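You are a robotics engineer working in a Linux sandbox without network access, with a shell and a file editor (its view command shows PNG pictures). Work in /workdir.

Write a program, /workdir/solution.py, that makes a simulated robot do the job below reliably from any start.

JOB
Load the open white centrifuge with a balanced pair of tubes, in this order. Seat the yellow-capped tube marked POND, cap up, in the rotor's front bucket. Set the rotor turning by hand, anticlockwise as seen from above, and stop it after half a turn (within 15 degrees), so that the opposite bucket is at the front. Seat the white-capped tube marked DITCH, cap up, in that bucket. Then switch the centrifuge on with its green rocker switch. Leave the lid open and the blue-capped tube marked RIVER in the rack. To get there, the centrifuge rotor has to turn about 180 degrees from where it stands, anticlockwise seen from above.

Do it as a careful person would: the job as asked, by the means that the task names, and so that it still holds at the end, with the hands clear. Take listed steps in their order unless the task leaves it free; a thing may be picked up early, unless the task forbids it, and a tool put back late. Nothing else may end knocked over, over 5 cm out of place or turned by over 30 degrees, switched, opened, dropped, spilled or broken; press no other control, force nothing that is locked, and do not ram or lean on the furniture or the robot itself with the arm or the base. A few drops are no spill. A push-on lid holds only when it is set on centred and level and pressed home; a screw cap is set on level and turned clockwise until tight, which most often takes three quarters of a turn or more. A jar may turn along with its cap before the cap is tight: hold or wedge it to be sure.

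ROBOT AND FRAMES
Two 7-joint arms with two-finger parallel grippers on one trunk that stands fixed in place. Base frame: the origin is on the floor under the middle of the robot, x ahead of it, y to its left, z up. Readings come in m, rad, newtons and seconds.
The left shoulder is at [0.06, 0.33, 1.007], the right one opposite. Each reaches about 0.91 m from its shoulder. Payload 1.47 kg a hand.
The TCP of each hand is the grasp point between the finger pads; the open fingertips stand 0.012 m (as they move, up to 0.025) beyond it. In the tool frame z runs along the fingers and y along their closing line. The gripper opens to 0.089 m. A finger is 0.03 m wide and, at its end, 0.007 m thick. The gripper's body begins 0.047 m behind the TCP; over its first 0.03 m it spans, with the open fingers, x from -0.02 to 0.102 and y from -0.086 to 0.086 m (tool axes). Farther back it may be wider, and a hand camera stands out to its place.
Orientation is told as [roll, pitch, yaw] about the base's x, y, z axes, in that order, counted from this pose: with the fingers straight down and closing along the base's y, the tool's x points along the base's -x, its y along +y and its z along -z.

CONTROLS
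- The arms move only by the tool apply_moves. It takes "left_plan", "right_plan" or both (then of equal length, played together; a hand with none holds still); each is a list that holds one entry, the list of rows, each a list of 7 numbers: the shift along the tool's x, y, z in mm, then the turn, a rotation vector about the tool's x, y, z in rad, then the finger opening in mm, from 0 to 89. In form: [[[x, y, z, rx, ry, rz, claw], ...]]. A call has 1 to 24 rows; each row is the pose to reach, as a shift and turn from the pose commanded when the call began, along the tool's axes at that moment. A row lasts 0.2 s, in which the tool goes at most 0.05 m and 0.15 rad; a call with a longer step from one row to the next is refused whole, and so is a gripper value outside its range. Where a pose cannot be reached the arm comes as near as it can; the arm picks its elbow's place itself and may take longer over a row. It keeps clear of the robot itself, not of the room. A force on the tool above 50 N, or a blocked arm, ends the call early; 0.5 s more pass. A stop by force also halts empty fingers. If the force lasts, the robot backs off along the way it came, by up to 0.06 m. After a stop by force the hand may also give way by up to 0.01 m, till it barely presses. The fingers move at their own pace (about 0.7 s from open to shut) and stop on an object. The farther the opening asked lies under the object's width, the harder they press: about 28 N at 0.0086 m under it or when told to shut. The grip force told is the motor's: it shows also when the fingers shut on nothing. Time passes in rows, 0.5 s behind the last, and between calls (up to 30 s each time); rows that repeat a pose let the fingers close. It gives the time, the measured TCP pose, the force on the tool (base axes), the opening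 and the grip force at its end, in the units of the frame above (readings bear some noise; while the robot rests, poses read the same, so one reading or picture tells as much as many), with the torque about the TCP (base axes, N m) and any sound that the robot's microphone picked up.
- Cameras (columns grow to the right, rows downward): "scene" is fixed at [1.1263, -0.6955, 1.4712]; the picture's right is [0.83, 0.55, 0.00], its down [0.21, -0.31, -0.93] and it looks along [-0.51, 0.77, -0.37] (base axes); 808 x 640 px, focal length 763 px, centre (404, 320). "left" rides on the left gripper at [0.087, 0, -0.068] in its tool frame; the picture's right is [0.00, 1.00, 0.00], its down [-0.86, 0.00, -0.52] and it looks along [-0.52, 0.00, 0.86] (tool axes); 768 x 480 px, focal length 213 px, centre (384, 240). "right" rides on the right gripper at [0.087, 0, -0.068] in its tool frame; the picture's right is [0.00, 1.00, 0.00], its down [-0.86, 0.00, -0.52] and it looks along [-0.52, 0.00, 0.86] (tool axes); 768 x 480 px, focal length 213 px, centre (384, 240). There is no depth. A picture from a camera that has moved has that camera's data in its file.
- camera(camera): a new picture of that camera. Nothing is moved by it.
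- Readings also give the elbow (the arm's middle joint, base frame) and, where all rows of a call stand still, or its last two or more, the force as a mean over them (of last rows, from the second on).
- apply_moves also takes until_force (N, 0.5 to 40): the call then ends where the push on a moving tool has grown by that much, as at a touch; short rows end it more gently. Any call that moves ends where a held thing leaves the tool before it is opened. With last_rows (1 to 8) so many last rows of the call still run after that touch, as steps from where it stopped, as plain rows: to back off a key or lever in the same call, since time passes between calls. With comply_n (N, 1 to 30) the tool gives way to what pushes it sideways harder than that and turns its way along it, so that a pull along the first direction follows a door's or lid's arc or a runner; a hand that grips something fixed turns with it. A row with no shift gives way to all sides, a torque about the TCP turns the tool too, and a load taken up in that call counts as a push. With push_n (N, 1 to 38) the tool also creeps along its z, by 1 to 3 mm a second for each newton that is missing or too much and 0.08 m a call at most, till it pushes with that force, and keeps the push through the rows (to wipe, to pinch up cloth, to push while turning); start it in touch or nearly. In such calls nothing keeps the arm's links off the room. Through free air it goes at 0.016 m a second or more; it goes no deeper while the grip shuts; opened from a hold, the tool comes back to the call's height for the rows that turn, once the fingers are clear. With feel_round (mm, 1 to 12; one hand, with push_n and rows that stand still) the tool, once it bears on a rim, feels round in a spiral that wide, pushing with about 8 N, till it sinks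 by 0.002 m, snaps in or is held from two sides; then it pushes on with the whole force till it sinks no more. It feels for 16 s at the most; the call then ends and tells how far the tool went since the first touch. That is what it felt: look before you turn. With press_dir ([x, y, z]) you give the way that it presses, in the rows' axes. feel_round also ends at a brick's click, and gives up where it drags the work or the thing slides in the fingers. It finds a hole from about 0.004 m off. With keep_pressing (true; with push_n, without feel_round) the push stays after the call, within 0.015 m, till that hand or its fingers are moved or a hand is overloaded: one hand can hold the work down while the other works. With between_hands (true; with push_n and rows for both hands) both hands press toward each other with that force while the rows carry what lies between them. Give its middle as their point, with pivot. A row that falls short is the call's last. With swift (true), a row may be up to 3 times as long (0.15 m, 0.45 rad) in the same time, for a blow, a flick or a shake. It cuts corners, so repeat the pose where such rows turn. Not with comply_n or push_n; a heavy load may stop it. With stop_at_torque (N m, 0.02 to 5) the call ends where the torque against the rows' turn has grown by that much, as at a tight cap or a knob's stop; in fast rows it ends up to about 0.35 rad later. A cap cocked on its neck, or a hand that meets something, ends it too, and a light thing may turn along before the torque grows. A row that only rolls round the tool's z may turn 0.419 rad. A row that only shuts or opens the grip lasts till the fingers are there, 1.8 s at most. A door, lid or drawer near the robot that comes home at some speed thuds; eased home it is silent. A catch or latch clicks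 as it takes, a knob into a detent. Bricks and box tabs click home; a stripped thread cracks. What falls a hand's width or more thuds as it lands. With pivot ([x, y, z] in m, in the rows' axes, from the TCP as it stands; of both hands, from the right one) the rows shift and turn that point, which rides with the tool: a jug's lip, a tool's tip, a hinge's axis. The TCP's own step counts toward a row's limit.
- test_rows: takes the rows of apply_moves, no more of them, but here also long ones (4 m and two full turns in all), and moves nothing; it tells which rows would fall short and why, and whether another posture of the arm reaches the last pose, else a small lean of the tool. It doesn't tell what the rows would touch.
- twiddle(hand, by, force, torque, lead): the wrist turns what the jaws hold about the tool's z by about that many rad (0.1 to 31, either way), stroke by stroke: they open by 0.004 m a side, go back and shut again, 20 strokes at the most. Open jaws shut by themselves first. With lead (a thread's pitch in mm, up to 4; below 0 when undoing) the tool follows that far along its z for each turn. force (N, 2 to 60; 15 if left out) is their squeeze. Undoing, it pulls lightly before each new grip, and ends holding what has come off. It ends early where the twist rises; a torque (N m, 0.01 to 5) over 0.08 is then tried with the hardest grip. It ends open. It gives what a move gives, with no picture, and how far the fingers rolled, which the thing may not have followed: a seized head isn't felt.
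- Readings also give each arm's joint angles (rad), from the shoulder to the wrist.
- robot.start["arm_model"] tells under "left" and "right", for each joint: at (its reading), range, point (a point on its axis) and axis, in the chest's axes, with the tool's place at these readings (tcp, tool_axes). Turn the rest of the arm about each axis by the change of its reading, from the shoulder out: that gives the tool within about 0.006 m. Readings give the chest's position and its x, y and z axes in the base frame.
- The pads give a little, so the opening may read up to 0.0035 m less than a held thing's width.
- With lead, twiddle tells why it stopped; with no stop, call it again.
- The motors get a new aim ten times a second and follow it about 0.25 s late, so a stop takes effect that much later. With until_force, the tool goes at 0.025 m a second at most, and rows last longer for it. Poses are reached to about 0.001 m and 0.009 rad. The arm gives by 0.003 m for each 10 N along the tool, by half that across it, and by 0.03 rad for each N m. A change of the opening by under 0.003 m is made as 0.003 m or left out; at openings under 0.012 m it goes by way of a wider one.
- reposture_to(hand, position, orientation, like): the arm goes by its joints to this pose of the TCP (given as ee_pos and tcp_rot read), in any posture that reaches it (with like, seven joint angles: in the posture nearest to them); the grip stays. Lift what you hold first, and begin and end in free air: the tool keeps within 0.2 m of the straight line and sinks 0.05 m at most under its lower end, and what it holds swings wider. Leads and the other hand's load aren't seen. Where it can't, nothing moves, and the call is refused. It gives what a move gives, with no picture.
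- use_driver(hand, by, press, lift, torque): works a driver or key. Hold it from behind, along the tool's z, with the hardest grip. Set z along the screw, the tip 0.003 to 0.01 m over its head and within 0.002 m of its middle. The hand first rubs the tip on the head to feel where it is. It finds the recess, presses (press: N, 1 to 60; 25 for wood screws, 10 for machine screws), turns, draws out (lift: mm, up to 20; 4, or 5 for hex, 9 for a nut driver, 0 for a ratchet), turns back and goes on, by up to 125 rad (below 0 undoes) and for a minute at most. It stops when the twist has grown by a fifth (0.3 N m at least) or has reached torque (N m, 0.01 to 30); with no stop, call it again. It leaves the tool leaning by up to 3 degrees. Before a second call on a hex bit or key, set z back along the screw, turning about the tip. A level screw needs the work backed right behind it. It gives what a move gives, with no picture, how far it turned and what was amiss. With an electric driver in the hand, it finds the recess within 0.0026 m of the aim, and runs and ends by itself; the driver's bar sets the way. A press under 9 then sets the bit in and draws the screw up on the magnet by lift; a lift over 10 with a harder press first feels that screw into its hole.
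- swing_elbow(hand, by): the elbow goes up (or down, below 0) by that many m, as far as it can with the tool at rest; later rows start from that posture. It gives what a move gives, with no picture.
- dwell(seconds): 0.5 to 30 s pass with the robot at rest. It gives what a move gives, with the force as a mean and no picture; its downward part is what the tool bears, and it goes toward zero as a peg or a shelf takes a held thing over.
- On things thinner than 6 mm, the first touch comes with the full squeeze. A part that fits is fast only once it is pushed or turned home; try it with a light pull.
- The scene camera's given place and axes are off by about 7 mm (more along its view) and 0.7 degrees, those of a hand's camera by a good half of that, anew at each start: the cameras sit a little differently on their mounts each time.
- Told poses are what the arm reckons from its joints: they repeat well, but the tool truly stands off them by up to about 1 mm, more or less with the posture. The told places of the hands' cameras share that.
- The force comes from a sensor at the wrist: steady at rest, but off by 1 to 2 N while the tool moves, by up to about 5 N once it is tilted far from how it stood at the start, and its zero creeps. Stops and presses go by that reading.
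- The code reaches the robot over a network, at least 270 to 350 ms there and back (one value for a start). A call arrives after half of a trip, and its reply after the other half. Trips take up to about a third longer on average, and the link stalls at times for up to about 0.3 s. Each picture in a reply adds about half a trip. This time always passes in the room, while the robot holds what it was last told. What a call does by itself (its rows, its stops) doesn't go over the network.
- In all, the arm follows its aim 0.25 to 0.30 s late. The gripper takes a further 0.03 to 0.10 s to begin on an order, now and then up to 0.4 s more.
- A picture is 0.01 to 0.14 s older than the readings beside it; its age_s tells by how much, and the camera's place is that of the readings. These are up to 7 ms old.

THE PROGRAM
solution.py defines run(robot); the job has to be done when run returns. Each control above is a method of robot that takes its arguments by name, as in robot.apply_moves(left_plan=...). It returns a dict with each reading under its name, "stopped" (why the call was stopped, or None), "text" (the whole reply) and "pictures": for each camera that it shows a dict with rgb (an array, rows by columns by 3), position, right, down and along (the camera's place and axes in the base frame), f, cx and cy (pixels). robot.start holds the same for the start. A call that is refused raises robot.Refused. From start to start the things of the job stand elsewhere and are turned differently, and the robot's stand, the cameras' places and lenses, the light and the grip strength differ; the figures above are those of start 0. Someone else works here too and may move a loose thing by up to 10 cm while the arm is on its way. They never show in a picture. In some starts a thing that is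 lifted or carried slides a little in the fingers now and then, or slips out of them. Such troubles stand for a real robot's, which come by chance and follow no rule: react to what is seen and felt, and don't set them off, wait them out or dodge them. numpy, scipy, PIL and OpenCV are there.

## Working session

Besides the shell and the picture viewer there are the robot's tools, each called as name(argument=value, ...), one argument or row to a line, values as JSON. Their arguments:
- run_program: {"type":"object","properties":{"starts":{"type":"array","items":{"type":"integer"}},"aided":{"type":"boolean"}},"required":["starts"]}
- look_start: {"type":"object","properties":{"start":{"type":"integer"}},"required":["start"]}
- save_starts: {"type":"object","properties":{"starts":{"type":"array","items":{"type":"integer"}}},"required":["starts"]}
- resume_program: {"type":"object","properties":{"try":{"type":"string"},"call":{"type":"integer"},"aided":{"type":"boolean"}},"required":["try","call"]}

Start 0 reads:
t: 0.0
left_ee_pos: [0.2861, 0.1439, 1.2979]
left_tcp_rot: [0.0, 0.0, 0.0]
left_wrist_force: [0.0, 0.0, 0.0]
left_ft_torque: [0.0, 0.0, 0.0]
left_grip_width: 0.0887
left_finger_force: 0.2
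left_joint angles: [0.627, -0.302, 0.04, 1.333, 0.014, 2.11, -2.468]
left_elbow: [0.0292, 0.3498, 1.3019]
right_ee_pos: [0.3522, -0.1712, 1.21]
right_tcp_rot: [0.0, 0.0, 0.0]
right_wrist_force: [0.0, 0.0, 0.0]
right_ft_torque: [0.0, 0.0, 0.0]
right_grip_width: 0.0887
right_finger_force: 0.1
right_joint angles: [1.21, -0.44, -0.469, 1.693, -0.201, 1.841, -2.417]
right_elbow: [0.053, -0.415, 1.2921]
chest position: [0.0, 0.0, 1.0071]
chest axes: [[1.0, 0.0, 0.0], [0.0, 1.0, 0.0], [0.0, 0.0, 1.0]]
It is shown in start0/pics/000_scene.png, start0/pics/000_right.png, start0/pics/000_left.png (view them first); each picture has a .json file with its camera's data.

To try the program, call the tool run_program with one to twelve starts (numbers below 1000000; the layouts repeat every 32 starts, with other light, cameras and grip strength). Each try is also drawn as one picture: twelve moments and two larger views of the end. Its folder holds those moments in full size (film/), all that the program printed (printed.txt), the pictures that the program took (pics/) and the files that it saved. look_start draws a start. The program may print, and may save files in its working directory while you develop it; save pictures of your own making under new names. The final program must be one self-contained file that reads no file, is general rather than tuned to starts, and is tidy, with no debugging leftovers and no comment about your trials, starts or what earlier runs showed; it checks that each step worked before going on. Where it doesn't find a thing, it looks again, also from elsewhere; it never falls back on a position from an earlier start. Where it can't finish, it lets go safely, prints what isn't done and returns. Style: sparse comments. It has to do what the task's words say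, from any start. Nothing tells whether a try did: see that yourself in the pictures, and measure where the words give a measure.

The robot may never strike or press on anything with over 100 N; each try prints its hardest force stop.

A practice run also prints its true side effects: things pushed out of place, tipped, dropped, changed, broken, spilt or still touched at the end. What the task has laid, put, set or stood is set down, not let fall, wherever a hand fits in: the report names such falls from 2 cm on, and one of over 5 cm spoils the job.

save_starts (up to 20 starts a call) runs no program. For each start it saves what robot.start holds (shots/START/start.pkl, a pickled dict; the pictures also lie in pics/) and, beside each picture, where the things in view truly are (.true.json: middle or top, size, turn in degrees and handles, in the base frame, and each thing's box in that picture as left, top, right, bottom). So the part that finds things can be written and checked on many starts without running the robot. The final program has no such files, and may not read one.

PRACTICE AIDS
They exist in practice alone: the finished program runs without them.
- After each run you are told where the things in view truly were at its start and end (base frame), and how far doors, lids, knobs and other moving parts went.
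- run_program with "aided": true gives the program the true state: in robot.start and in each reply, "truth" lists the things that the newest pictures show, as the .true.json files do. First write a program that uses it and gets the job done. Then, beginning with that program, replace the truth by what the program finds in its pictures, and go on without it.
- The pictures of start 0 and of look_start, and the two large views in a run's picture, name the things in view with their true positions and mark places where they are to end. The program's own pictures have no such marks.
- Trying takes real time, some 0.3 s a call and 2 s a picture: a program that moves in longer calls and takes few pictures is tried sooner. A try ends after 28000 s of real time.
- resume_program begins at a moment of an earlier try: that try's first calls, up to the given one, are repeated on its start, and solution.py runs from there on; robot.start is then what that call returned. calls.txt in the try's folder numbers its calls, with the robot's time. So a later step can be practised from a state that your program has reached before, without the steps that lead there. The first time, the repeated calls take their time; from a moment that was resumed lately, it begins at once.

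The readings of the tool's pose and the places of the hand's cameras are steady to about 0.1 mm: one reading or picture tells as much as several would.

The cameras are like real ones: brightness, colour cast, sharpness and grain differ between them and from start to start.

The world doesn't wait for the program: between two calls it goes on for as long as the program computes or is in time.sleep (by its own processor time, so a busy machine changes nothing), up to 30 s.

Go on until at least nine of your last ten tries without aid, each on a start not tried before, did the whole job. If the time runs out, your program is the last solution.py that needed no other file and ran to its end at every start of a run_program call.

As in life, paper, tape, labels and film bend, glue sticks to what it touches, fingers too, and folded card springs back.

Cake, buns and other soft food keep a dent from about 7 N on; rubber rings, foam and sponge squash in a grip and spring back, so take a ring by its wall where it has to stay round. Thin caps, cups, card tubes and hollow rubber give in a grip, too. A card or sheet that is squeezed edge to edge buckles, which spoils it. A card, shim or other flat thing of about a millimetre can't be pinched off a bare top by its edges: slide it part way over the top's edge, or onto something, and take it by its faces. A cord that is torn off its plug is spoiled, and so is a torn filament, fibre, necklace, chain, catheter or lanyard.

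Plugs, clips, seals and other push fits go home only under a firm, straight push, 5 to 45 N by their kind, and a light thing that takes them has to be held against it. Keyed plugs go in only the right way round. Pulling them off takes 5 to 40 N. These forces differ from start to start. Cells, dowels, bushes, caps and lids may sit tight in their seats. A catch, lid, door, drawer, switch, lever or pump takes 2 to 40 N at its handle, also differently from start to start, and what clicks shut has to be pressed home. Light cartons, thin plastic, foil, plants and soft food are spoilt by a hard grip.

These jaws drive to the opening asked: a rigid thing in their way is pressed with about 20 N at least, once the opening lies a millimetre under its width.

```bash
cd /workdir; ls -laR . | head -50; cat start0/pics/*.json; nproc; free -g; python3 -c "import cv2, scipy, numpy; print(cv2.__version__, scipy.__version__, numpy.__version__)"; pip list 2>/dev/null
```

```text
.:
total 16
drwxr-xr-x  4 agent agent 4096 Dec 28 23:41 .
drwxr-xr-x 22 root  root  4096 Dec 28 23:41 ..
drwxr-xr-x  2 agent agent 4096 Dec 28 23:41 pics
drwxr-xr-x  3 agent agent 4096 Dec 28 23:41 start0

./pics:
total 8
drwxr-xr-x 2 agent agent 4096 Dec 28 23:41 .
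drwxr-xr-x 4 agent agent 4096 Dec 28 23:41 ..

./start0:
total 12
drwxr-xr-x 3 agent agent 4096 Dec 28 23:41 .
drwxr-xr-x 4 agent agent 4096 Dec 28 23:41 ..
drwxr-xr-x 2 agent agent 4096 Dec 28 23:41 pics

./start0/pics:
total 1780
drwxr-xr-x 2 agent agent   4096 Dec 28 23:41 .
drwxr-xr-x 3 agent agent   4096 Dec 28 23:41 ..
-rw-r--r-- 1 agent agent    195 Jan  1  1970 000_left.json
-rw-r--r-- 1 agent agent 547716 Jan  1  1970 000_left.png
-rw-r--r-- 1 agent agent    195 Jan  1  1970 000_right.json
-rw-r--r-- 1 agent agent 482396 Jan  1  1970 000_right.png
-rw-r--r-- 1 agent agent    196 Jan  1  1970 000_scene.json
-rw-r--r-- 1 agent agent 767756 Jan  1  1970 000_scene.png
{"position": [0.1989, 0.1438, 1.3653], "right": [-0.0022, 1.0, 0.0007], "down": [0.8566, 0.0015, 0.5162], "along": [0.5162, 0.0018, -0.8566], "f": 213.2, "cx": 384.0, "cy": 240.0, "age_s": 0.021}{"position": [0.2657, -0.1718, 1.2782], "right": [-0.0013, 1.0, 0.0003], "down": [0.8568, 0.0009, 0.5157], "along": [0.5157, 0.001, -0.8568], "f": 213.2, "cx": 384.0, "cy": 240.0, "age_s": 0.032}{"position": [1.1263, -0.6955, 1.4712], "right": [0.8332, 0.553, 0.0], "down": [0.2063, -0.3108, -0.9278], "along": [-0.5131, 0.7731, -0.373], "f": 762.9, "cx": 404.0, "cy": 320.0, "age_s": 0.028}2
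               total        used        free      shared  buff/cache   available
Mem:               3           0           3           0           0           3
Swap:              0           0           0
4.12.0 1.16.1 2.3.5
```

View /workdir/start0/pics/000_scene.png

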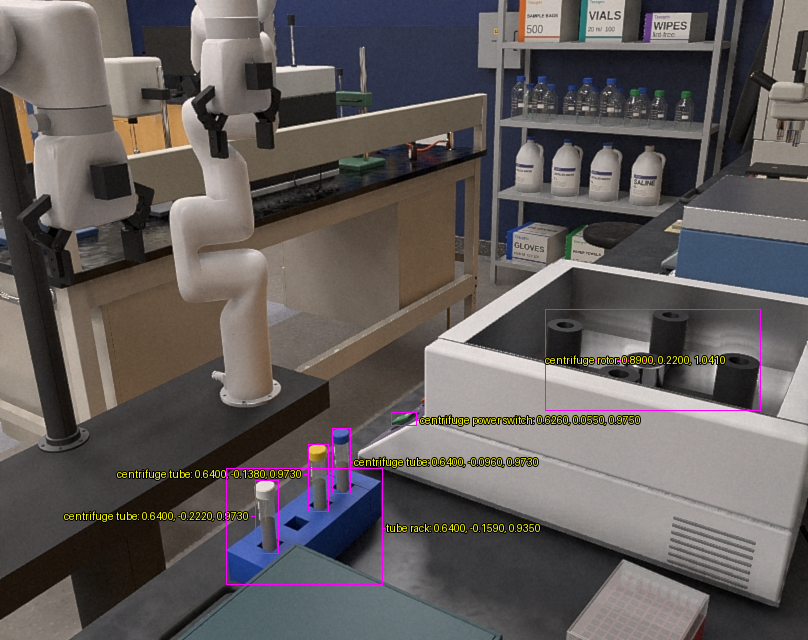

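View /workdir/start0/pics/000_right.png

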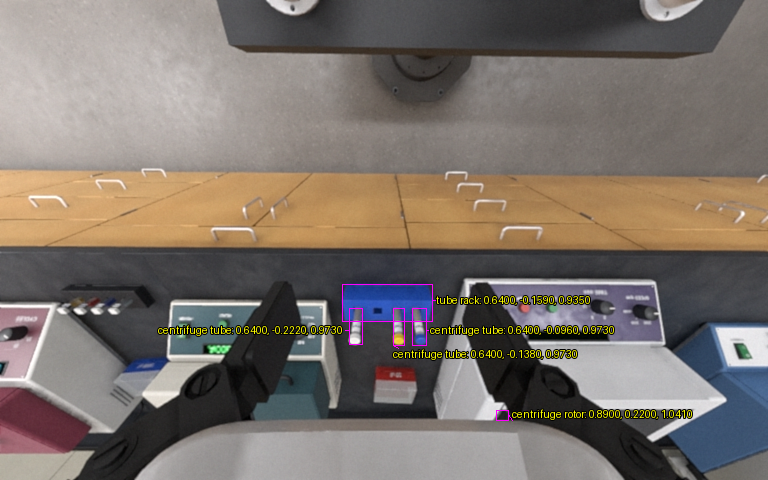

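View /workdir/start0/pics/000_left.png

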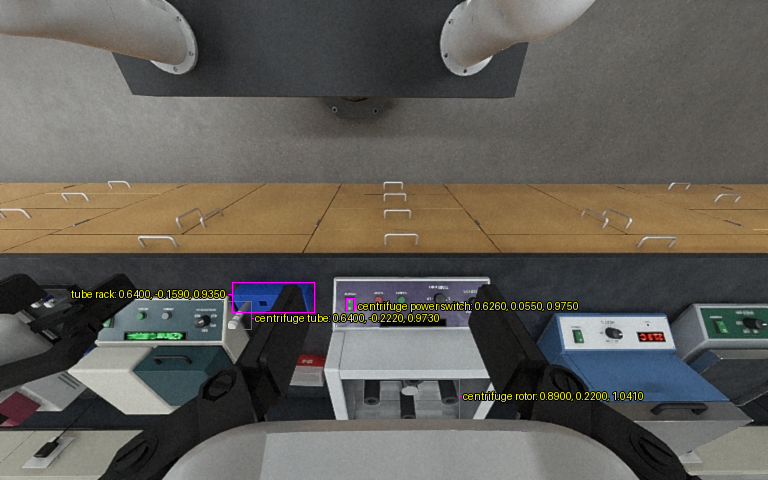

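save_starts(
  starts=[0,1,2,3,4,5,6,7,8,9,10,11,12,13,14,15],
)

```text
shots/0: start.pkl, pics/000_scene.true.json, pics/000_right.true.json, pics/000_left.true.json
shots/1: start.pkl, pics/000_scene.true.json, pics/000_right.true.json, pics/000_left.true.json
shots/2: start.pkl, pics/000_scene.true.json, pics/000_right.true.json, pics/000_left.true.json
shots/3: start.pkl, pics/000_scene.true.json, pics/000_right.true.json, pics/000_left.true.json
shots/4: start.pkl, pics/000_scene.true.json, pics/000_right.true.json, pics/000_left.true.json
shots/5: start.pkl, pics/000_scene.true.json, pics/000_right.true.json, pics/000_left.true.json
shots/6: start.pkl, pics/000_scene.true.json, pics/000_right.true.json, pics/000_left.true.json
shots/7: start.pkl, pics/000_scene.true.json, pics/000_right.true.json, pics/000_left.true.json
shots/8: start.pkl, pics/000_scene.true.json, pics/000_right.true.json, pics/000_left.true.json
shots/9: start.pkl, pics/000_scene.true.json, pics/000_right.true.json, pics/000_left.true.json
shots/10: start.pkl, pics/000_scene.true.json, pics/000_right.true.json, pics/000_left.true.json
shots/11: start.pkl, pics/000_scene.true.json, pics/000_right.true.json, pics/000_left.true.json
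shots/12: start.pkl, pics/000_scene.true.json, pics/000_right.true.json, pics/000_left.true.json
shots/13: start.pkl, pics/000_scene.true.json, pics/000_right.true.json, pics/000_left.true.json
shots/14: start.pkl, pics/000_scene.true.json, pics/000_right.true.json, pics/000_left.true.json
shots/15: start.pkl, pics/000_scene.true.json, pics/000_right.true.json, pics/000_left.true.json
```

look_start(
  start=1,
)

```text
t: 0.0
left_ee_pos: [0.3643, 0.1437, 1.2411]
left_tcp_rot: [0.0, 0.0, 0.0]
left_wrist_force: [0.0, 0.0, 0.0]
left_ft_torque: [0.0, 0.0, 0.0]
left_grip_width: 0.0887
left_finger_force: 0.0
left_joint angles: [1.25, -0.29, -0.515, 1.478, -0.15, 1.911, -2.438]
left_elbow: [0.0719, 0.3761, 1.3009]
right_ee_pos: [0.3698, -0.5841, 1.2096]
right_tcp_rot: [0.0, 0.0, 0.0]
right_wrist_force: [0.0, 0.0, 0.0]
right_ft_torque: [0.0, 0.0, 0.0]
right_grip_width: 0.0887
right_finger_force: 0.0
right_joint angles: [-0.653, -0.15, -0.03, 1.496, -0.005, 1.796, 2.459]
right_elbow: [0.0661, -0.336, 1.305]
chest position: [-0.0001, 0.0002, 1.0068]
chest axes: [[1.0, 0.0, 0.0], [0.0, 1.0, 0.0], [0.0, 0.0, 1.0]]
pictures: runs/002_start1/pics/000_scene.png, runs/002_start1/pics/000_right.png, runs/002_start1/pics/000_left.png
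```

save_starts(
  starts=[16,17,18,19,20,21],
)

```text
shots/16: start.pkl, pics/000_scene.true.json, pics/000_right.true.json, pics/000_left.true.json
shots/17: start.pkl, pics/000_scene.true.json, pics/000_right.true.json, pics/000_left.true.json
shots/18: start.pkl, pics/000_scene.true.json, pics/000_right.true.json, pics/000_left.true.json
shots/19: start.pkl, pics/000_scene.true.json, pics/000_right.true.json, pics/000_left.true.json
shots/20: start.pkl, pics/000_scene.true.json, pics/000_right.true.json, pics/000_left.true.json
shots/21: start.pkl, pics/000_scene.true.json, pics/000_right.true.json, pics/000_left.true.json
```

```bash
cd /workdir; cat shots/0/pics/*.true.json; echo; python3 -c "
import pickle, numpy as np
np.set_printoptions(precision=4,suppress=True)
s=pickle.load(open('shots/0/start.pkl','rb'))
for k,v in s.items():
    if k=='pictures':
        for c,p in v.items(): print(c,{a:(b if a!='rgb' else b.shape) for a,b in p.items()})
    else: print(k,repr(v))
"
```

```text
{"time_s": 0.0, "things": [{"name": "centrifuge tube", "centre": [0.64, -0.138, 0.973], "size": [0.02, 0.02, 0.118], "yaw": -90.0, "tilt": 0, "foot_top_z": [0.914, 1.032]}, {"name": "centrifuge rotor", "centre": [0.89, 0.22, 1.041], "moves": "turns", "axis": [0.0, 0.0, 1.0], "pivot": [0.89, 0.22, 1.02], "now": 0.0, "shut_open": [0.0, 180.0], "box": [363, 379, 459, 419]}, {"name": "centrifuge tube", "centre": [0.64, -0.222, 0.973], "size": [0.02, 0.02, 0.118], "yaw": -90.0, "tilt": 0, "foot_top_z": [0.914, 1.032], "box": [227, 301, 251, 329]}, {"name": "centrifuge power switch", "centre": [0.626, 0.055, 0.975], "handles": [[0.615, 0.055, 0.971]], "moves": "turns", "axis": [0.0, -1.0, 0.0], "pivot": [0.627, 0.055, 0.974], "now": -7.0, "shut_open": [-7.0, 7.0], "box": [346, 298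, 354, 311]}, {"name": "centrifuge tube", "centre": [0.64, -0.096, 0.973], "size": [0.02, 0.02, 0.118], "yaw": -90.0, "tilt": 0, "foot_top_z": [0.914, 1.032]}, {"name": "tube rack", "centre": [0.64, -0.159, 0.935], "size": [0.19, 0.064, 0.05], "yaw": -90.0, "tilt": 0, "foot_top_z": [0.91, 0.96], "box": [232, 282, 314, 312]}]}{"time_s": 0.0, "things": [{"name": "centrifuge tube", "centre": [0.64, -0.138, 0.973], "size": [0.02, 0.02, 0.118], "yaw": -90.0, "tilt": 0, "foot_top_z": [0.914, 1.032], "box": [393, 308, 404, 345]}, {"name": "centrifuge rotor", "centre": [0.89, 0.22, 1.041], "moves": "turns", "axis": [0.0, 0.0, 1.0], "pivot": [0.89, 0.22, 1.02], "now": 0.0, "shut_open": [0.0, 180.0], "box": [496, 410, 508, 420]}, {"name": "centrifuge tube", "centre": [0.64, -0.222, 0.973], "size": [0.02, 0.02, 0.118], "yaw": -90.0, "tilt": 0, "foot_top_z": [0.914, 1.032], "box": [349, 308, 362, 344]}, {"name": "centrifuge power switch", "centre": [0.626, 0.055, 0.975], "handles": [[0.615, 0.055, 0.971]], "moves": "turns", "axis": [0.0, -1.0, 0.0], "pivot": [0.627, 0.055, 0.974], "now": -7.0, "shut_open": [-7.0, 7.0]}, {"name": "centrifuge tube", "centre": [0.64, -0.096, 0.973], "size": [0.02, 0.02, 0.118], "yaw": -90.0, "tilt": 0, "foot_top_z": [0.914, 1.032], "box": [412, 308, 426, 345]}, {"name": "tube rack", "centre": [0.64, -0.159, 0.935], "size": [0.19, 0.064, 0.05], "yaw": -90.0, "tilt": 0, "foot_top_z": [0.91, 0.96], "box": [342, 284, 432, 321]}]}{"time_s": 0.0, "things": [{"name": "centrifuge tube", "centre": [0.64, -0.138, 0.973], "size": [0.02, 0.02, 0.118], "yaw": -90.0, "tilt": 0, "foot_top_z": [0.914, 1.032], "box": [308, 444, 328, 511]}, {"name": "centrifuge rotor", "centre": [0.89, 0.22, 1.041], "moves": "turns", "axis": [0.0, 0.0, 1.0], "pivot": [0.89, 0.22, 1.02],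 "now": 0.0, "shut_open": [0.0, 180.0], "box": [545, 309, 760, 410]}, {"name": "centrifuge tube", "centre": [0.64, -0.222, 0.973], "size": [0.02, 0.02, 0.118], "yaw": -90.0, "tilt": 0, "foot_top_z": [0.914, 1.032], "box": [255, 480, 278, 553]}, {"name": "centrifuge power switch", "centre": [0.626, 0.055, 0.975], "handles": [[0.615, 0.055, 0.971]], "moves": "turns", "axis": [0.0, -1.0, 0.0], "pivot": [0.627, 0.055, 0.974], "now": -7.0, "shut_open": [-7.0, 7.0], "box": [391, 412, 416, 425]}, {"name": "centrifuge tube", "centre": [0.64, -0.096, 0.973], "size": [0.02, 0.02, 0.118], "yaw": -90.0, "tilt": 0, "foot_top_z": [0.914, 1.032], "box": [332, 428, 350, 493]}, {"name": "tube rack", "centre": [0.64, -0.159, 0.935], "size": [0.19, 0.064, 0.05], "yaw": -90.0, "tilt": 0, "foot_top_z": [0.91, 0.96], "box": [226, 468, 382, 584]}]}
stopped None
text 't: 0.0\nleft_ee_pos: [0.2861, 0.1439, 1.2979]\nleft_tcp_rot: [0.0, 0.0, 0.0]\nleft_wrist_force: [0.0, 0.0, 0.0]\nleft_ft_torque: [0.0, 0.0, 0.0]\nleft_grip_width: 0.0887\nleft_finger_force: 0.2\nleft_joint angles: [0.627, -0.302, 0.04, 1.333, 0.014, 2.11, -2.468]\nleft_elbow: [0.0292, 0.3498, 1.3019]\nright_ee_pos: [0.3522, -0.1712, 1.21]\nright_tcp_rot: [0.0, 0.0, 0.0]\nright_wrist_force: [0.0, 0.0, 0.0]\nright_ft_torque: [0.0, 0.0, 0.0]\nright_grip_width: 0.0887\nright_finger_force: 0.1\nright_joint angles: [1.21, -0.44, -0.469, 1.693, -0.201, 1.841, -2.417]\nright_elbow: [0.053, -0.415, 1.2921]\nchest position: [0.0, 0.0, 1.0071]\nchest axes: [[1.0, 0.0, 0.0], [0.0, 1.0, 0.0], [0.0, 0.0, 1.0]]'
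t 0.0
left_ee_pos [0.2861, 0.1439, 1.2979]
left_tcp_rot [0.0, 0.0, 0.0]
left_wrist_force [0.0, 0.0, 0.0]
left_ft_torque [0.0, 0.0, 0.0]
left_grip_width 0.0887
left_finger_force 0.2
left_joint angles [0.627, -0.302, 0.04, 1.333, 0.014, 2.11, -2.468]
left_elbow [0.0292, 0.3498, 1.3019]
right_ee_pos [0.3522, -0.1712, 1.21]
right_tcp_rot [0.0, 0.0, 0.0]
right_wrist_force [0.0, 0.0, 0.0]
right_ft_torque [0.0, 0.0, 0.0]
right_grip_width 0.0887
right_finger_force 0.1
right_joint angles [1.21, -0.44, -0.469, 1.693, -0.201, 1.841, -2.417]
right_elbow [0.053, -0.415, 1.2921]
chest position [0.0, 0.0, 1.0071]
chest axes [[1.0, 0.0, 0.0], [0.0, 1.0, 0.0], [0.0, 0.0, 1.0]]
scene {'position': array([ 1.1263, -0.6955,  1.4712]), 'right': array([0.8332, 0.553 , 0.    ]), 'down': array([ 0.2063, -0.3108, -0.9278]), 'along': array([-0.5131,  0.7731, -0.373 ]), 'f': 762.9, 'cx': 404.0, 'cy': 320.0, 'age_s': 0.028, 'rgb': (640, 808, 3)}
right {'position': array([ 0.2657, -0.1718,  1.2782]), 'right': array([-0.0013,  1.    ,  0.0003]), 'down': array([0.8568, 0.0009, 0.5157]), 'along': array([ 0.5157,  0.001 , -0.8568]), 'f': 213.2, 'cx': 384.0, 'cy': 240.0, 'age_s': 0.032, 'rgb': (480, 768, 3)}
left {'position': array([0.1989, 0.1438, 1.3653]), 'right': array([-0.0022,  1.    ,  0.0007]), 'down': array([0.8566, 0.0015, 0.5162]), 'along': array([ 0.5162,  0.0018, -0.8566]), 'f': 213.2, 'cx': 384.0, 'cy': 240.0, 'age_s': 0.021, 'rgb': (480, 768, 3)}
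arm_model {'left': {'at': [0.62727, -0.30264, 0.03962, 1.33361, 0.01361, 2.11063, -2.46877], 'range': [[-3.05433, 3.05433], [-2.02458, 2.05949], [-3.05433, 3.05433], [-0.05236, 3.15905], [-3.05433, 3.05433], [-1.65806, 3.10669], [-3.05433, 3.05433]], 'point': [[0.06, 0.33, 0.0], [0.06, 0.33, 0.0], [-0.0107, 0.3813, 0.2797], [0.0286, 0.3502, 0.2953], [0.2267, 0.1912, 0.5378], [0.2267, 0.1912, 0.5378], [0.2862, 0.1439, 0.4408]], 'axis': [[0.0, 0.0, -1.0], [0.5869, 0.8096, 0.0], [0.2414, -0.175, -0.9545], [0.6171, 0.7868, 0.0118], [-0.6713, 0.5342, -0.5138], [0.6226, 0.7825, 0.0001], [0.0001, -0.0002, 1.0]], 'slides': [False, False, False, False, False, False, False], 'tcp': [0.2862, 0.1439, 0.291], 'tool_axes': [[-1.0, -0.0008, 0.0001], [-0.0008, 1.0, 0.0002], [-0.0001, 0.0002, -1.0]]}, 'right': {'at': [1.20986, -0.43982, -0.46967, 1.6921, -0.20141, 1.84132, -2.41658], 'range': [[-3.05433, 3.05433], [-2.02458, 2.05949], [-3.05433, 3.05433], [-0.05236, 3.15905], [-3.05433, 3.05433], [-1.65806, 3.10669], [-3.05433, 3.05433]], 'point': [[0.06, -0.33, 0.0], [0.06, -0.33, 0.0], [0.0159, -0.4467, 0.2651], [0.0531, -0.4155, 0.285], [0.2953, -0.2217, 0.4498], [0.2953, -0.2217, 0.4498], [0.3522, -0.1713, 0.3528]], 'axis': [[0.0, 0.0, 1.0], [-0.9356, 0.3531, 0.0], [-0.1504, -0.3984, 0.9048], [-0.6897, 0.698, 0.1927], [0.7213, 0.6389, 0.2674], [-0.6631, 0.7486, 0.0], [0.0001, 0.0, -1.0]], 'slides': [False, False, False, False, False, False, False], 'tcp': [0.3522, -0.1713, 0.203], 'tool_axes': [[-1.0, 0.0002, -0.0001], [0.0002, 1.0, 0.0], [0.0001, 0.0, -1.0]]}}
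```

```bash
cd /workdir; python3 -c "
import pickle, json, glob, numpy as np
for i in range(22):
    s=pickle.load(open(f'shots/{i}/start.pkl','rb'))
    th={}
    for f in glob.glob(f'shots/{i}/pics/*.true.json'):
        for t in json.load(open(f))['things']:
            th[(t['name'],tuple(t['centre']))]=t
    print('---',i, 'L',s['left_ee_pos'],s['left_tcp_rot'],'R',s['right_ee_pos'],s['right_tcp_rot'],'chest',s['chest position'], 'scene',s['scene']['position'], s['scene']['f'], s['left']['f'], s['right']['f'])
    for k in sorted(th):
        t=th[k]
        print('   ',t['name'],t['centre'],t.get('size'),t.get('yaw'),t.get('axis'),t.get('now'),t.get('shut_open'),t.get('handles'), t.get('foot_top_z'))
"
python3 -c "
from PIL import Image
for nm,cam,w,h in [('scene','scene',404,320),('left','left',512,320),('right','right',512,320)]:
    for part in range(2):
        ids=list(range(part*12,min(22,part*12+12)))
        im=Image.new('RGB',(w*4,h*3))
        for j,i in enumerate(ids):
            im.paste(Image.open(f'/workdir/shots/{i}/pics/000_{cam}.png').resize((w,h)),((j%4)*w,(j//4)*h))
        im.save(f'/tmp/m_{nm}{part}.png')
"
```

```text
Traceback (most recent call last):
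  File "<string>", line 9, in <module>
    print('---',i, 'L',s['left_ee_pos'],s['left_tcp_rot'],'R',s['right_ee_pos'],s['right_tcp_rot'],'chest',s['chest position'], 'scene',s['scene']['position'], s['scene']['f'], s['left']['f'], s['right']['f'])
                                                                                                                                        ~^^^^^^^^^
KeyError: 'scene'
```

```bash
cd /workdir; python3 -c "
import pickle, json, glob, numpy as np
for i in range(22):
    s=pickle.load(open(f'shots/{i}/start.pkl','rb'))
    P=s['pictures']
    th={}
    for f in glob.glob(f'shots/{i}/pics/*.true.json'):
        for t in json.load(open(f))['things']:
            th[(t['name'],tuple(t['centre']))]=t
    print('---',i, 'L',s['left_ee_pos'],'R',s['right_ee_pos'],'scene',P['scene']['position'], P['scene']['f'], P['left']['f'], P['right']['f'])
    for k in sorted(th):
        t=th[k]
        print('   ',t['name'][-6:],t['centre'],*[t[x] for x in ('yaw','axis','now','handles') if x in t], t['size'] if 'size' in t and i<3 else '')
"
```

```text
--- 0 L [0.2861, 0.1439, 1.2979] R [0.3522, -0.1712, 1.21] scene [ 1.1263 -0.6955  1.4712] 762.9 213.2 213.2
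    switch [0.626, 0.055, 0.975] [0.0, -1.0, 0.0] -7.0 [[0.615, 0.055, 0.971]] 
     rotor [0.89, 0.22, 1.041] [0.0, 0.0, 1.0] 0.0 
    e tube [0.64, -0.222, 0.973] -90.0 [0.02, 0.02, 0.118]
    e tube [0.64, -0.138, 0.973] -90.0 [0.02, 0.02, 0.118]
    e tube [0.64, -0.096, 0.973] -90.0 [0.02, 0.02, 0.118]
    e rack [0.64, -0.159, 0.935] -90.0 [0.19, 0.064, 0.05]
--- 1 L [0.3643, 0.1437, 1.2411] R [0.3698, -0.5841, 1.2096] scene [0.2867 0.7418 1.3962] 668.2 213.2 213.2
    switch [0.576, 0.055, 0.975] [0.0, -1.0, 0.0] -7.0 [[0.565, 0.055, 0.971]] 
     rotor [0.84, 0.22, 1.041] [0.0, 0.0, 1.0] 0.0 
    d dial [0.57, 0.38, 0.978] [0.62, 0.0, -0.78] 0.0 [[0.568, 0.38, 0.981]] 
    button [0.568, 0.19, 0.968] [0.62, 0.0, -0.78] -0.0 [[0.566, 0.19, 0.971]] 
    button [0.568, 0.13, 0.968] [0.62, 0.0, -0.78] -0.0 [[0.566, 0.13, 0.971]] 
    e dial [0.562, 0.29, 0.972] [0.62, 0.0, -0.78] 0.0 [[0.56, 0.29, 0.974]] 
    e tube [0.649, -0.193, 0.973] -90.0 [0.02, 0.02, 0.118]
    e tube [0.649, -0.109, 0.973] -90.0 [0.02, 0.02, 0.118]
    uvette [0.59, -0.818, 0.939] -90.0 [0.013, 0.013, 0.051]
    uvette [0.59, -0.782, 0.939] -90.0 [0.013, 0.013, 0.051]
    uvette [0.59, -0.746, 0.939] -90.0 [0.013, 0.013, 0.051]
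    e rack [0.59, -0.8, 0.921] -90.0 [0.164, 0.056, 0.022]
    switch [0.646, -0.62, 0.97] [0.0, -1.0, 0.0] 7.0 [[0.636, -0.62, 0.964]] 
    button [0.635, -0.53, 0.961] [0.57, 0.0, -0.82] -0.0 [[0.632, -0.53, 0.965]] 
    h dial [0.643, -0.355, 0.975] [0.57, 0.0, -0.82] 0.0 [[0.641, -0.355, 0.978]] 
    button [0.635, -0.46, 0.961] [0.57, 0.0, -0.82] -0.0 [[0.632, -0.46, 0.965]] Traceback (most recent call last):
  File "<string>", line 9, in <module>
    th[(t['name'],tuple(t['centre']))]=t
                        ~^^^^^^^^^^
KeyError: 'centre'
```

View /tmp/m_scene0.png

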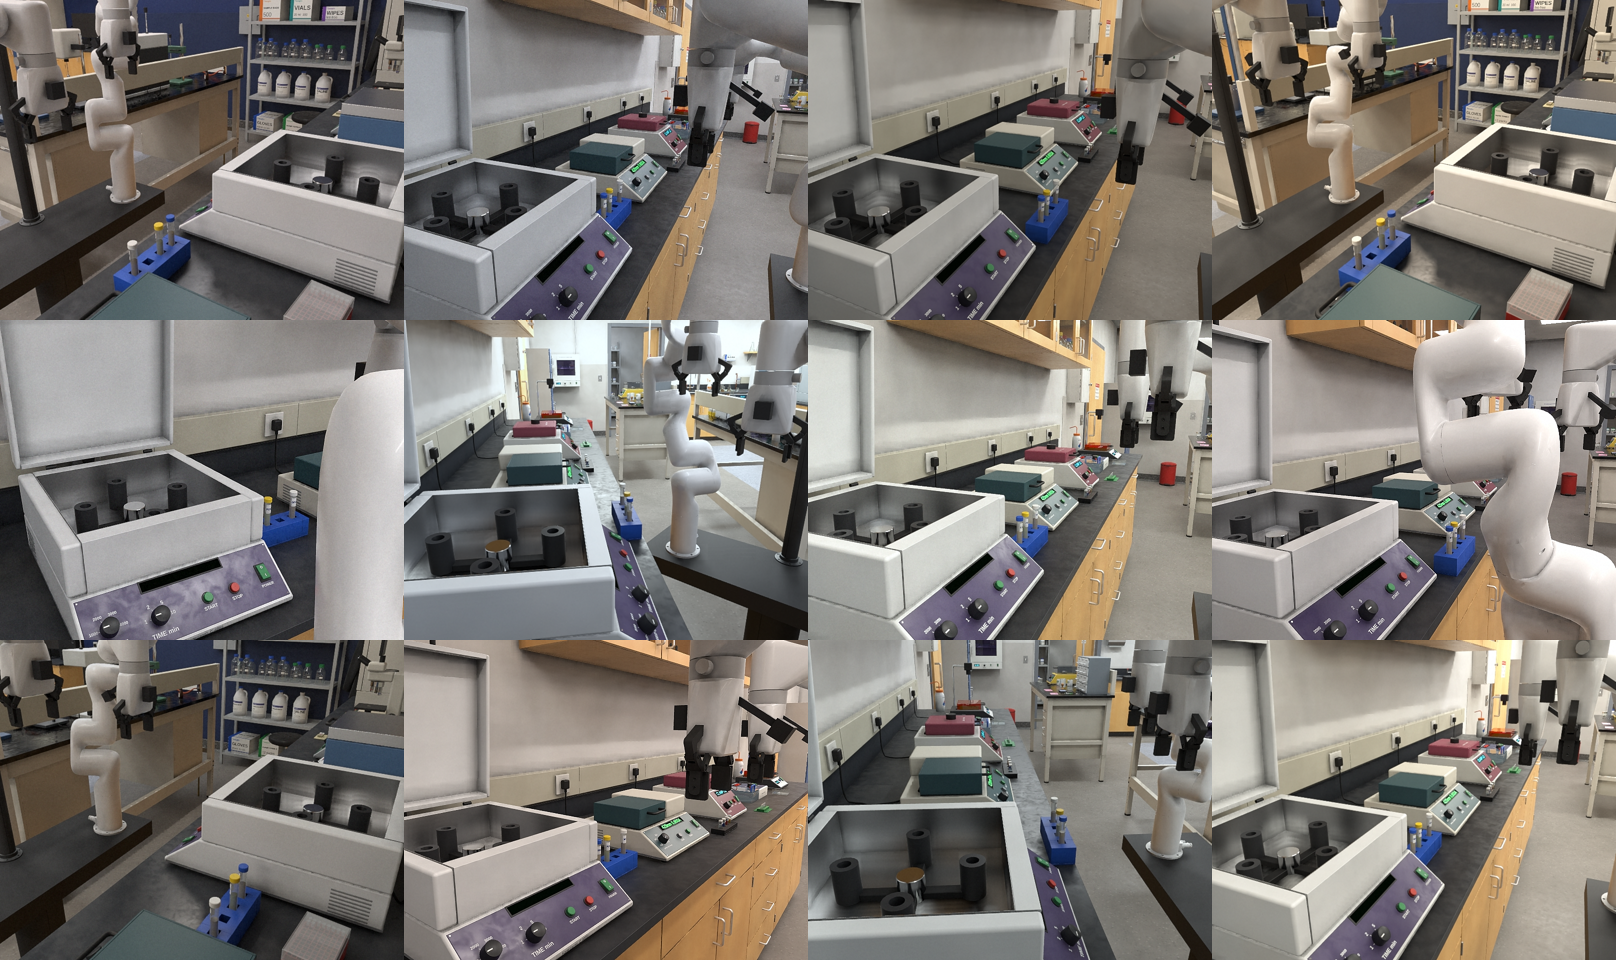

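View /tmp/m_left0.png

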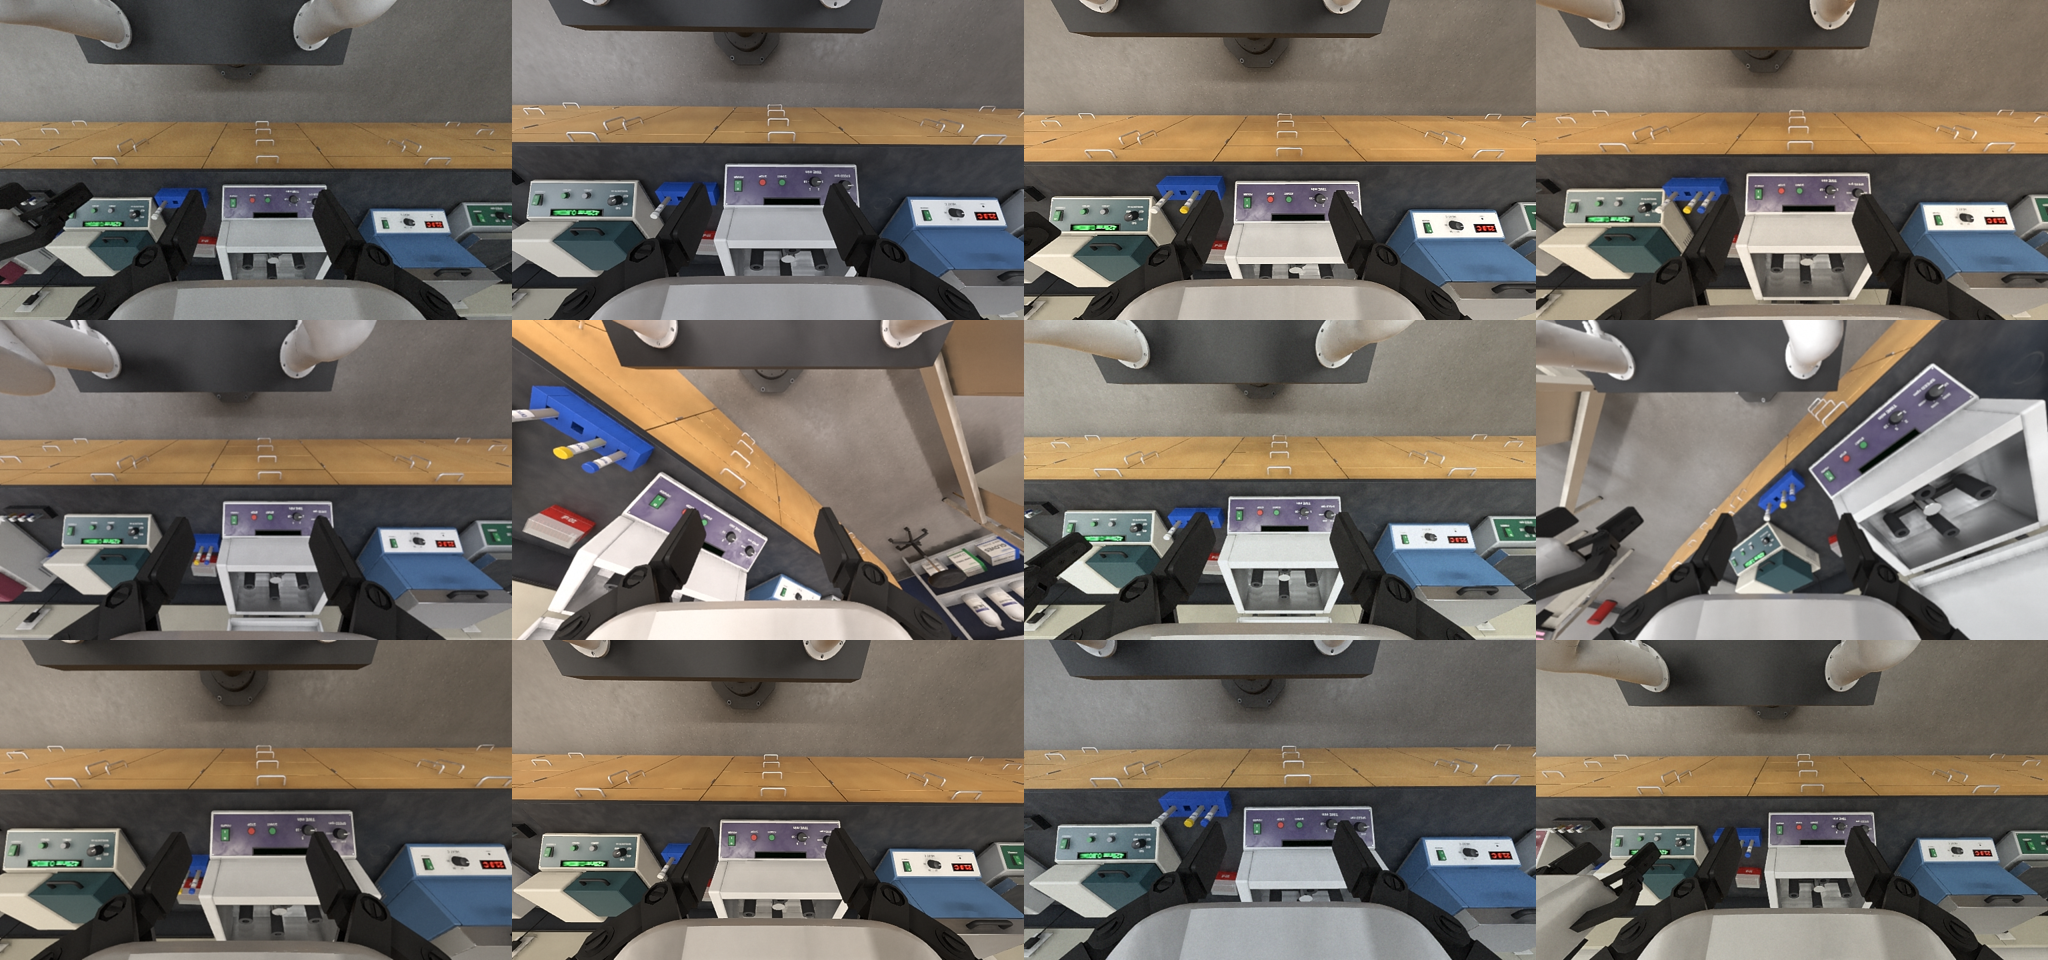

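```bash
cd /workdir; python3 -c "
import pickle, json, glob, numpy as np
for i in range(22):
    s=pickle.load(open(f'shots/{i}/start.pkl','rb'))
    P=s['pictures']
    th={}
    for f in glob.glob(f'shots/{i}/pics/*.true.json'):
        for t in json.load(open(f))['things']:
            if 'centre' not in t:
                if i<4: print(t)
                continue
            th[(t['name'],tuple(t['centre']))]=t
    print('---',i, 'L',s['left_ee_pos'],'R',s['right_ee_pos'],'chest',s['chest position'][2], s['left_tcp_rot'])
    o=''
    for k in sorted(th):
        t=th[k]
        if t['name'] in('centrifuge tube','tube rack'): o+=f\" {t['name'][-4:]} {t['centre']} {t['yaw']}\"
        elif t['name'] in('centrifuge rotor','centrifuge power switch'): print('   ',t['name'][-6:],t['centre'],*[t[x] for x in ('yaw','axis','now','handles') if x in t])
    print('  ',o)
"
```

```text
--- 0 L [0.2861, 0.1439, 1.2979] R [0.3522, -0.1712, 1.21] chest 1.0071 [0.0, 0.0, 0.0]
    switch [0.626, 0.055, 0.975] [0.0, -1.0, 0.0] -7.0 [[0.615, 0.055, 0.971]]
     rotor [0.89, 0.22, 1.041] [0.0, 0.0, 1.0] 0.0
    tube [0.64, -0.222, 0.973] -90.0 tube [0.64, -0.138, 0.973] -90.0 tube [0.64, -0.096, 0.973] -90.0 rack [0.64, -0.159, 0.935] -90.0
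--- 1 L [0.3643, 0.1437, 1.2411] R [0.3698, -0.5841, 1.2096] chest 1.0068 [0.0, 0.0, 0.0]
    switch [0.576, 0.055, 0.975] [0.0, -1.0, 0.0] -7.0 [[0.565, 0.055, 0.971]]
     rotor [0.84, 0.22, 1.041] [0.0, 0.0, 1.0] 0.0
    tube [0.649, -0.193, 0.973] -90.0 tube [0.649, -0.109, 0.973] -90.0
{'name': 'centrifuge back bucket', 'top': [1.0, 0.22, 1.02], 'size': [0.023, 0.023], 'yaw': -90.0}
{'name': 'centrifuge back bucket', 'top': [1.0, 0.22, 1.02], 'size': [0.023, 0.023], 'yaw': -90.0}
{'name': 'centrifuge back bucket', 'top': [1.0, 0.22, 1.02], 'size': [0.023, 0.023], 'yaw': -90.0}
--- 2 L [0.3596, 0.1571, 1.2307] R [0.3805, -0.093, 1.2329] chest 1.0072 [0.003, 0.0, -0.003]
    switch [0.626, 0.055, 0.975] [0.0, -1.0, 0.0] -7.0 [[0.615, 0.055, 0.971]]
     rotor [0.89, 0.22, 1.041] [0.0, 0.0, 1.0] 0.0
    tube [0.598, -0.193, 0.973] -90.0 tube [0.598, -0.109, 0.973] -90.0 tube [0.598, -0.067, 0.973] -90.0 rack [0.598, -0.13, 0.935] -90.0
--- 3 L [0.3255, 0.2189, 1.2567] R [0.3082, -0.0895, 1.2813] chest 1.0069 [0.0, 0.0, 0.002]
    switch [0.576, 0.105, 0.975] [0.0, -1.0, 0.0] -7.0 [[0.565, 0.105, 0.971]]
     rotor [0.84, 0.27, 1.041] [0.0, 0.0, 1.0] 0.0
    tube [0.59, -0.185, 0.973] -90.0 tube [0.59, -0.101, 0.973] -90.0 tube [0.59, -0.059, 0.973] -90.0 rack [0.59, -0.122, 0.935] -90.0
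--- 4 L [0.2607, 0.1871, 1.2955] R [0.2996, -0.5002, 1.2485] chest 1.0068 [-0.002, 0.0, 0.002]
    switch [0.576, 0.105, 0.975] [0.0, -1.0, 0.0] -7.0 [[0.565, 0.105, 0.971]]
     rotor [0.84, 0.27, 1.041] [0.0, 0.0, 1.0] 0.0
    tube [0.769, -0.143, 0.973] -90.0 tube [0.769, -0.059, 0.973] -90.0
--- 5 L [0.3179, -0.0432, 1.2096] R [0.1779, -0.2665, 1.3285] chest 1.0069 [0.0, 0.0, 0.002]
    switch [0.482, -0.333, 0.975] [-0.71, -0.71, 0.0] -7.0 [[0.474, -0.325, 0.971]]
     rotor [0.785, -0.403, 1.041] [0.0, 0.0, 1.0] 0.0
    tube [0.264, -0.466, 0.973] -135.0 tube [0.323, -0.406, 0.973] -135.0 tube [0.353, -0.377, 0.973] -135.0 rack [0.308, -0.421, 0.935] -135.0
--- 6 L [0.2846, 0.1475, 1.292] R [0.3613, -0.1508, 1.2454] chest 1.007 [-0.002, -0.003, -0.002]
    switch [0.576, 0.005, 0.975] [0.0, -1.0, 0.0] -7.0 [[0.565, 0.005, 0.971]]
     rotor [0.84, 0.17, 1.041] [0.0, 0.0, 1.0] 0.0
    tube [0.628, -0.243, 0.973] -90.0 tube [0.628, -0.159, 0.973] -90.0 tube [0.628, -0.117, 0.973] -90.0 rack [0.628, -0.18, 0.935] -90.0
--- 7 L [0.2695, 0.2851, 1.3124] R [0.3198, 0.0154, 1.2461] chest 1.0069 [-0.002, 0.0, 0.002]
    switch [0.404, 0.411, 0.975] [0.71, -0.71, 0.0] -7.0 [[0.396, 0.403, 0.971]]
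     rotor [0.474, 0.714, 1.041] [0.0, 0.0, 1.0] 0.0
    tube [0.454, 0.288, 0.973] -45.0 tube [0.484, 0.259, 0.973] -45.0 tube [0.543, 0.199, 0.973] -45.0 rack [0.499, 0.244, 0.935] -45.0
--- 8 L [0.3666, 0.1379, 1.2102] R [0.2955, -0.1239, 1.2862] chest 1.0071 [0.0, 0.0, 0.002]
    switch [0.576, 0.055, 0.975] [0.0, -1.0, 0.0] -7.0 [[0.565, 0.055, 0.971]]
     rotor [0.84, 0.22, 1.041] [0.0, 0.0, 1.0] 0.0
    tube [0.777, -0.193, 0.973] -90.0 tube [0.777, -0.109, 0.973] -90.0
--- 9 L [0.3485, 0.1777, 1.2482] R [0.3588, -0.1573, 1.2312] chest 1.007 [0.002, 0.002, 0.0]
    switch [0.626, 0.055, 0.975] [0.0, -1.0, 0.0] -7.0 [[0.615, 0.055, 0.971]]
     rotor [0.89, 0.22, 1.041] [0.0, 0.0, 1.0] 0.0
    tube [0.745, -0.193, 0.973] -90.0 tube [0.745, -0.109, 0.973] -90.0
--- 10 L [0.349, 0.1783, 1.2423] R [0.3071, -0.0903, 1.247] chest 1.0072 [-0.002, -0.002, 0.0]
    switch [0.576, 0.105, 0.975] [0.0, -1.0, 0.0] -7.0 [[0.565, 0.105, 0.971]]
     rotor [0.84, 0.27, 1.041] [0.0, 0.0, 1.0] 0.0
    tube [0.508, -0.143, 0.973] -90.0 tube [0.508, -0.059, 0.973] -90.0 tube [0.508, -0.017, 0.973] -90.0 rack [0.508, -0.08, 0.935] -90.0
--- 11 L [0.281, 0.1538, 1.3146] R [0.3743, -0.1138, 1.2437] chest 1.0071 [0.0, 0.0, 0.0]
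    switch [0.576, 0.105, 0.975] [0.0, -1.0, 0.0] -7.0 [[0.565, 0.105, 0.971]]
     rotor [0.84, 0.27, 1.041] [0.0, 0.0, 1.0] 0.0
    tube [0.655, -0.143, 0.973] -90.0 tube [0.655, -0.059, 0.973] -90.0 tube [0.655, -0.017, 0.973] -90.0 rack [0.655, -0.08, 0.935] -90.0
--- 12 L [0.3571, 0.1596, 1.2096] R [0.298, -0.1175, 1.271] chest 1.0069 [0.0, 0.002, -0.002]
    switch [0.626, 0.055, 0.975] [0.0, -1.0, 0.0] -7.0 [[0.615, 0.055, 0.971]]
     rotor [0.89, 0.22, 1.041] [0.0, 0.0, 1.0] 0.0
    tube [0.59, -0.193, 0.973] -90.0 tube [0.59, -0.109, 0.973] -90.0 tube [0.59, -0.067, 0.973] -90.0 rack [0.59, -0.13, 0.935] -90.0
--- 13 L [0.3733, 0.1193, 1.2102] R [0.3627, -0.1467, 1.2471] chest 1.0071 [0.0, 0.0, 0.0]
    switch [0.576, 0.005, 0.975] [0.0, -1.0, 0.0] -7.0 [[0.565, 0.005, 0.971]]
     rotor [0.84, 0.17, 1.041] [0.0, 0.0, 1.0] 0.0
    tube [0.64, -0.243, 0.973] -90.0 tube [0.64, -0.159, 0.973] -90.0 tube [0.64, -0.117, 0.973] -90.0 rack [0.64, -0.18, 0.935] -90.0
--- 14 L [0.3479, 0.181, 1.2704] R [0.3072, -0.0926, 1.2502] chest 1.007 [0.002, 0.002, 0.002]
    switch [0.576, 0.105, 0.975] [0.0, -1.0, 0.0] -7.0 [[0.565, 0.105, 0.971]]
     rotor [0.84, 0.27, 1.041] [0.0, 0.0, 1.0] 0.0
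    tube [0.632, -0.143, 0.973] -90.0 tube [0.632, -0.059, 0.973] -90.0 tube [0.632, -0.017, 0.973] -90.0
--- 15 L [0.3552, 0.1656, 1.2682] R [0.2851, -0.1458, 1.3178] chest 1.0071 [0.0, 0.0, 0.0]
    switch [0.626, 0.005, 0.975] [0.0, -1.0, 0.0] -7.0 [[0.615, 0.005, 0.971]]
     rotor [0.89, 0.17, 1.041] [0.0, 0.0, 1.0] 0.0
    tube [0.775, -0.243, 0.973] -90.0 tube [0.775, -0.159, 0.973] -90.0
--- 16 L [0.2958, 0.1234, 1.308] R [0.3495, -0.6065, 1.2101] chest 1.0071 [0.0, 0.0, 0.002]
    switch [0.576, 0.005, 0.975] [0.0, -1.0, 0.0] -7.0 [[0.565, 0.005, 0.971]]
     rotor [0.84, 0.17, 1.041] [0.0, 0.0, 1.0] 0.0
    tube [0.775, -0.243, 0.973] -90.0 tube [0.775, -0.159, 0.973] -90.0
--- 17 L [0.3591, 0.1564, 1.2102] R [0.2898, -0.1375, 1.2827] chest 1.007 [-0.002, 0.0, 0.0]
    switch [0.626, 0.055, 0.975] [0.0, -1.0, 0.0] -7.0 [[0.615, 0.055, 0.971]]
     rotor [0.89, 0.22, 1.041] [0.0, 0.0, 1.0] 0.0
    tube [0.768, -0.193, 0.973] -90.0 tube [0.768, -0.109, 0.973] -90.0
--- 18 L [0.2992, 0.1152, 1.2729] R [0.364, -0.1449, 1.2096] chest 1.0071 [0.0, 0.0, 0.0]
    switch [0.576, 0.005, 0.975] [0.0, -1.0, 0.0] -7.0 [[0.565, 0.005, 0.971]]
     rotor [0.84, 0.17, 1.041] [0.0, 0.0, 1.0] 0.0
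    tube [0.59, -0.205, 0.973] -90.0 tube [0.59, -0.121, 0.973] -90.0 tube [0.59, -0.079, 0.973] -90.0 rack [0.59, -0.142, 0.935] -90.0
--- 19 L [0.3525, 0.1706, 1.2577] R [0.3685, -0.1318, 1.2103] chest 1.007 [0.0, -0.002, 0.0]
    switch [0.626, 0.105, 0.975] [0.0, -1.0, 0.0] -7.0 [[0.615, 0.105, 0.971]]
     rotor [0.89, 0.27, 1.041] [0.0, 0.0, 1.0] 0.0
    tube [0.686, -0.143, 0.973] -90.0 tube [0.686, -0.059, 0.973] -90.0 tube [0.686, -0.017, 0.973] -90.0 rack [0.686, -0.08, 0.935] -90.0
--- 20 L [0.298, 0.1169, 1.3017] R [0.2982, -0.1179, 1.3057] chest 1.0071 [0.0, 0.0, 0.0]
    switch [0.576, 0.055, 0.975] [0.0, -1.0, 0.0] -7.0 [[0.565, 0.055, 0.971]]
     rotor [0.84, 0.22, 1.041] [0.0, 0.0, 1.0] 0.0
    tube [0.675, -0.193, 0.973] -90.0 tube [0.675, -0.109, 0.973] -90.0
--- 21 L [0.3517, 0.1725, 1.2547] R [0.361, -0.1519, 1.2348] chest 1.007 [0.0, 0.0, 0.0]
    switch [0.626, 0.055, 0.975] [0.0, -1.0, 0.0] -7.0 [[0.615, 0.055, 0.971]]
     rotor [0.89, 0.22, 1.041] [0.0, 0.0, 1.0] 0.0
    tube [0.753, -0.193, 0.973] -90.0 tube [0.753, -0.109, 0.973] -90.0
```

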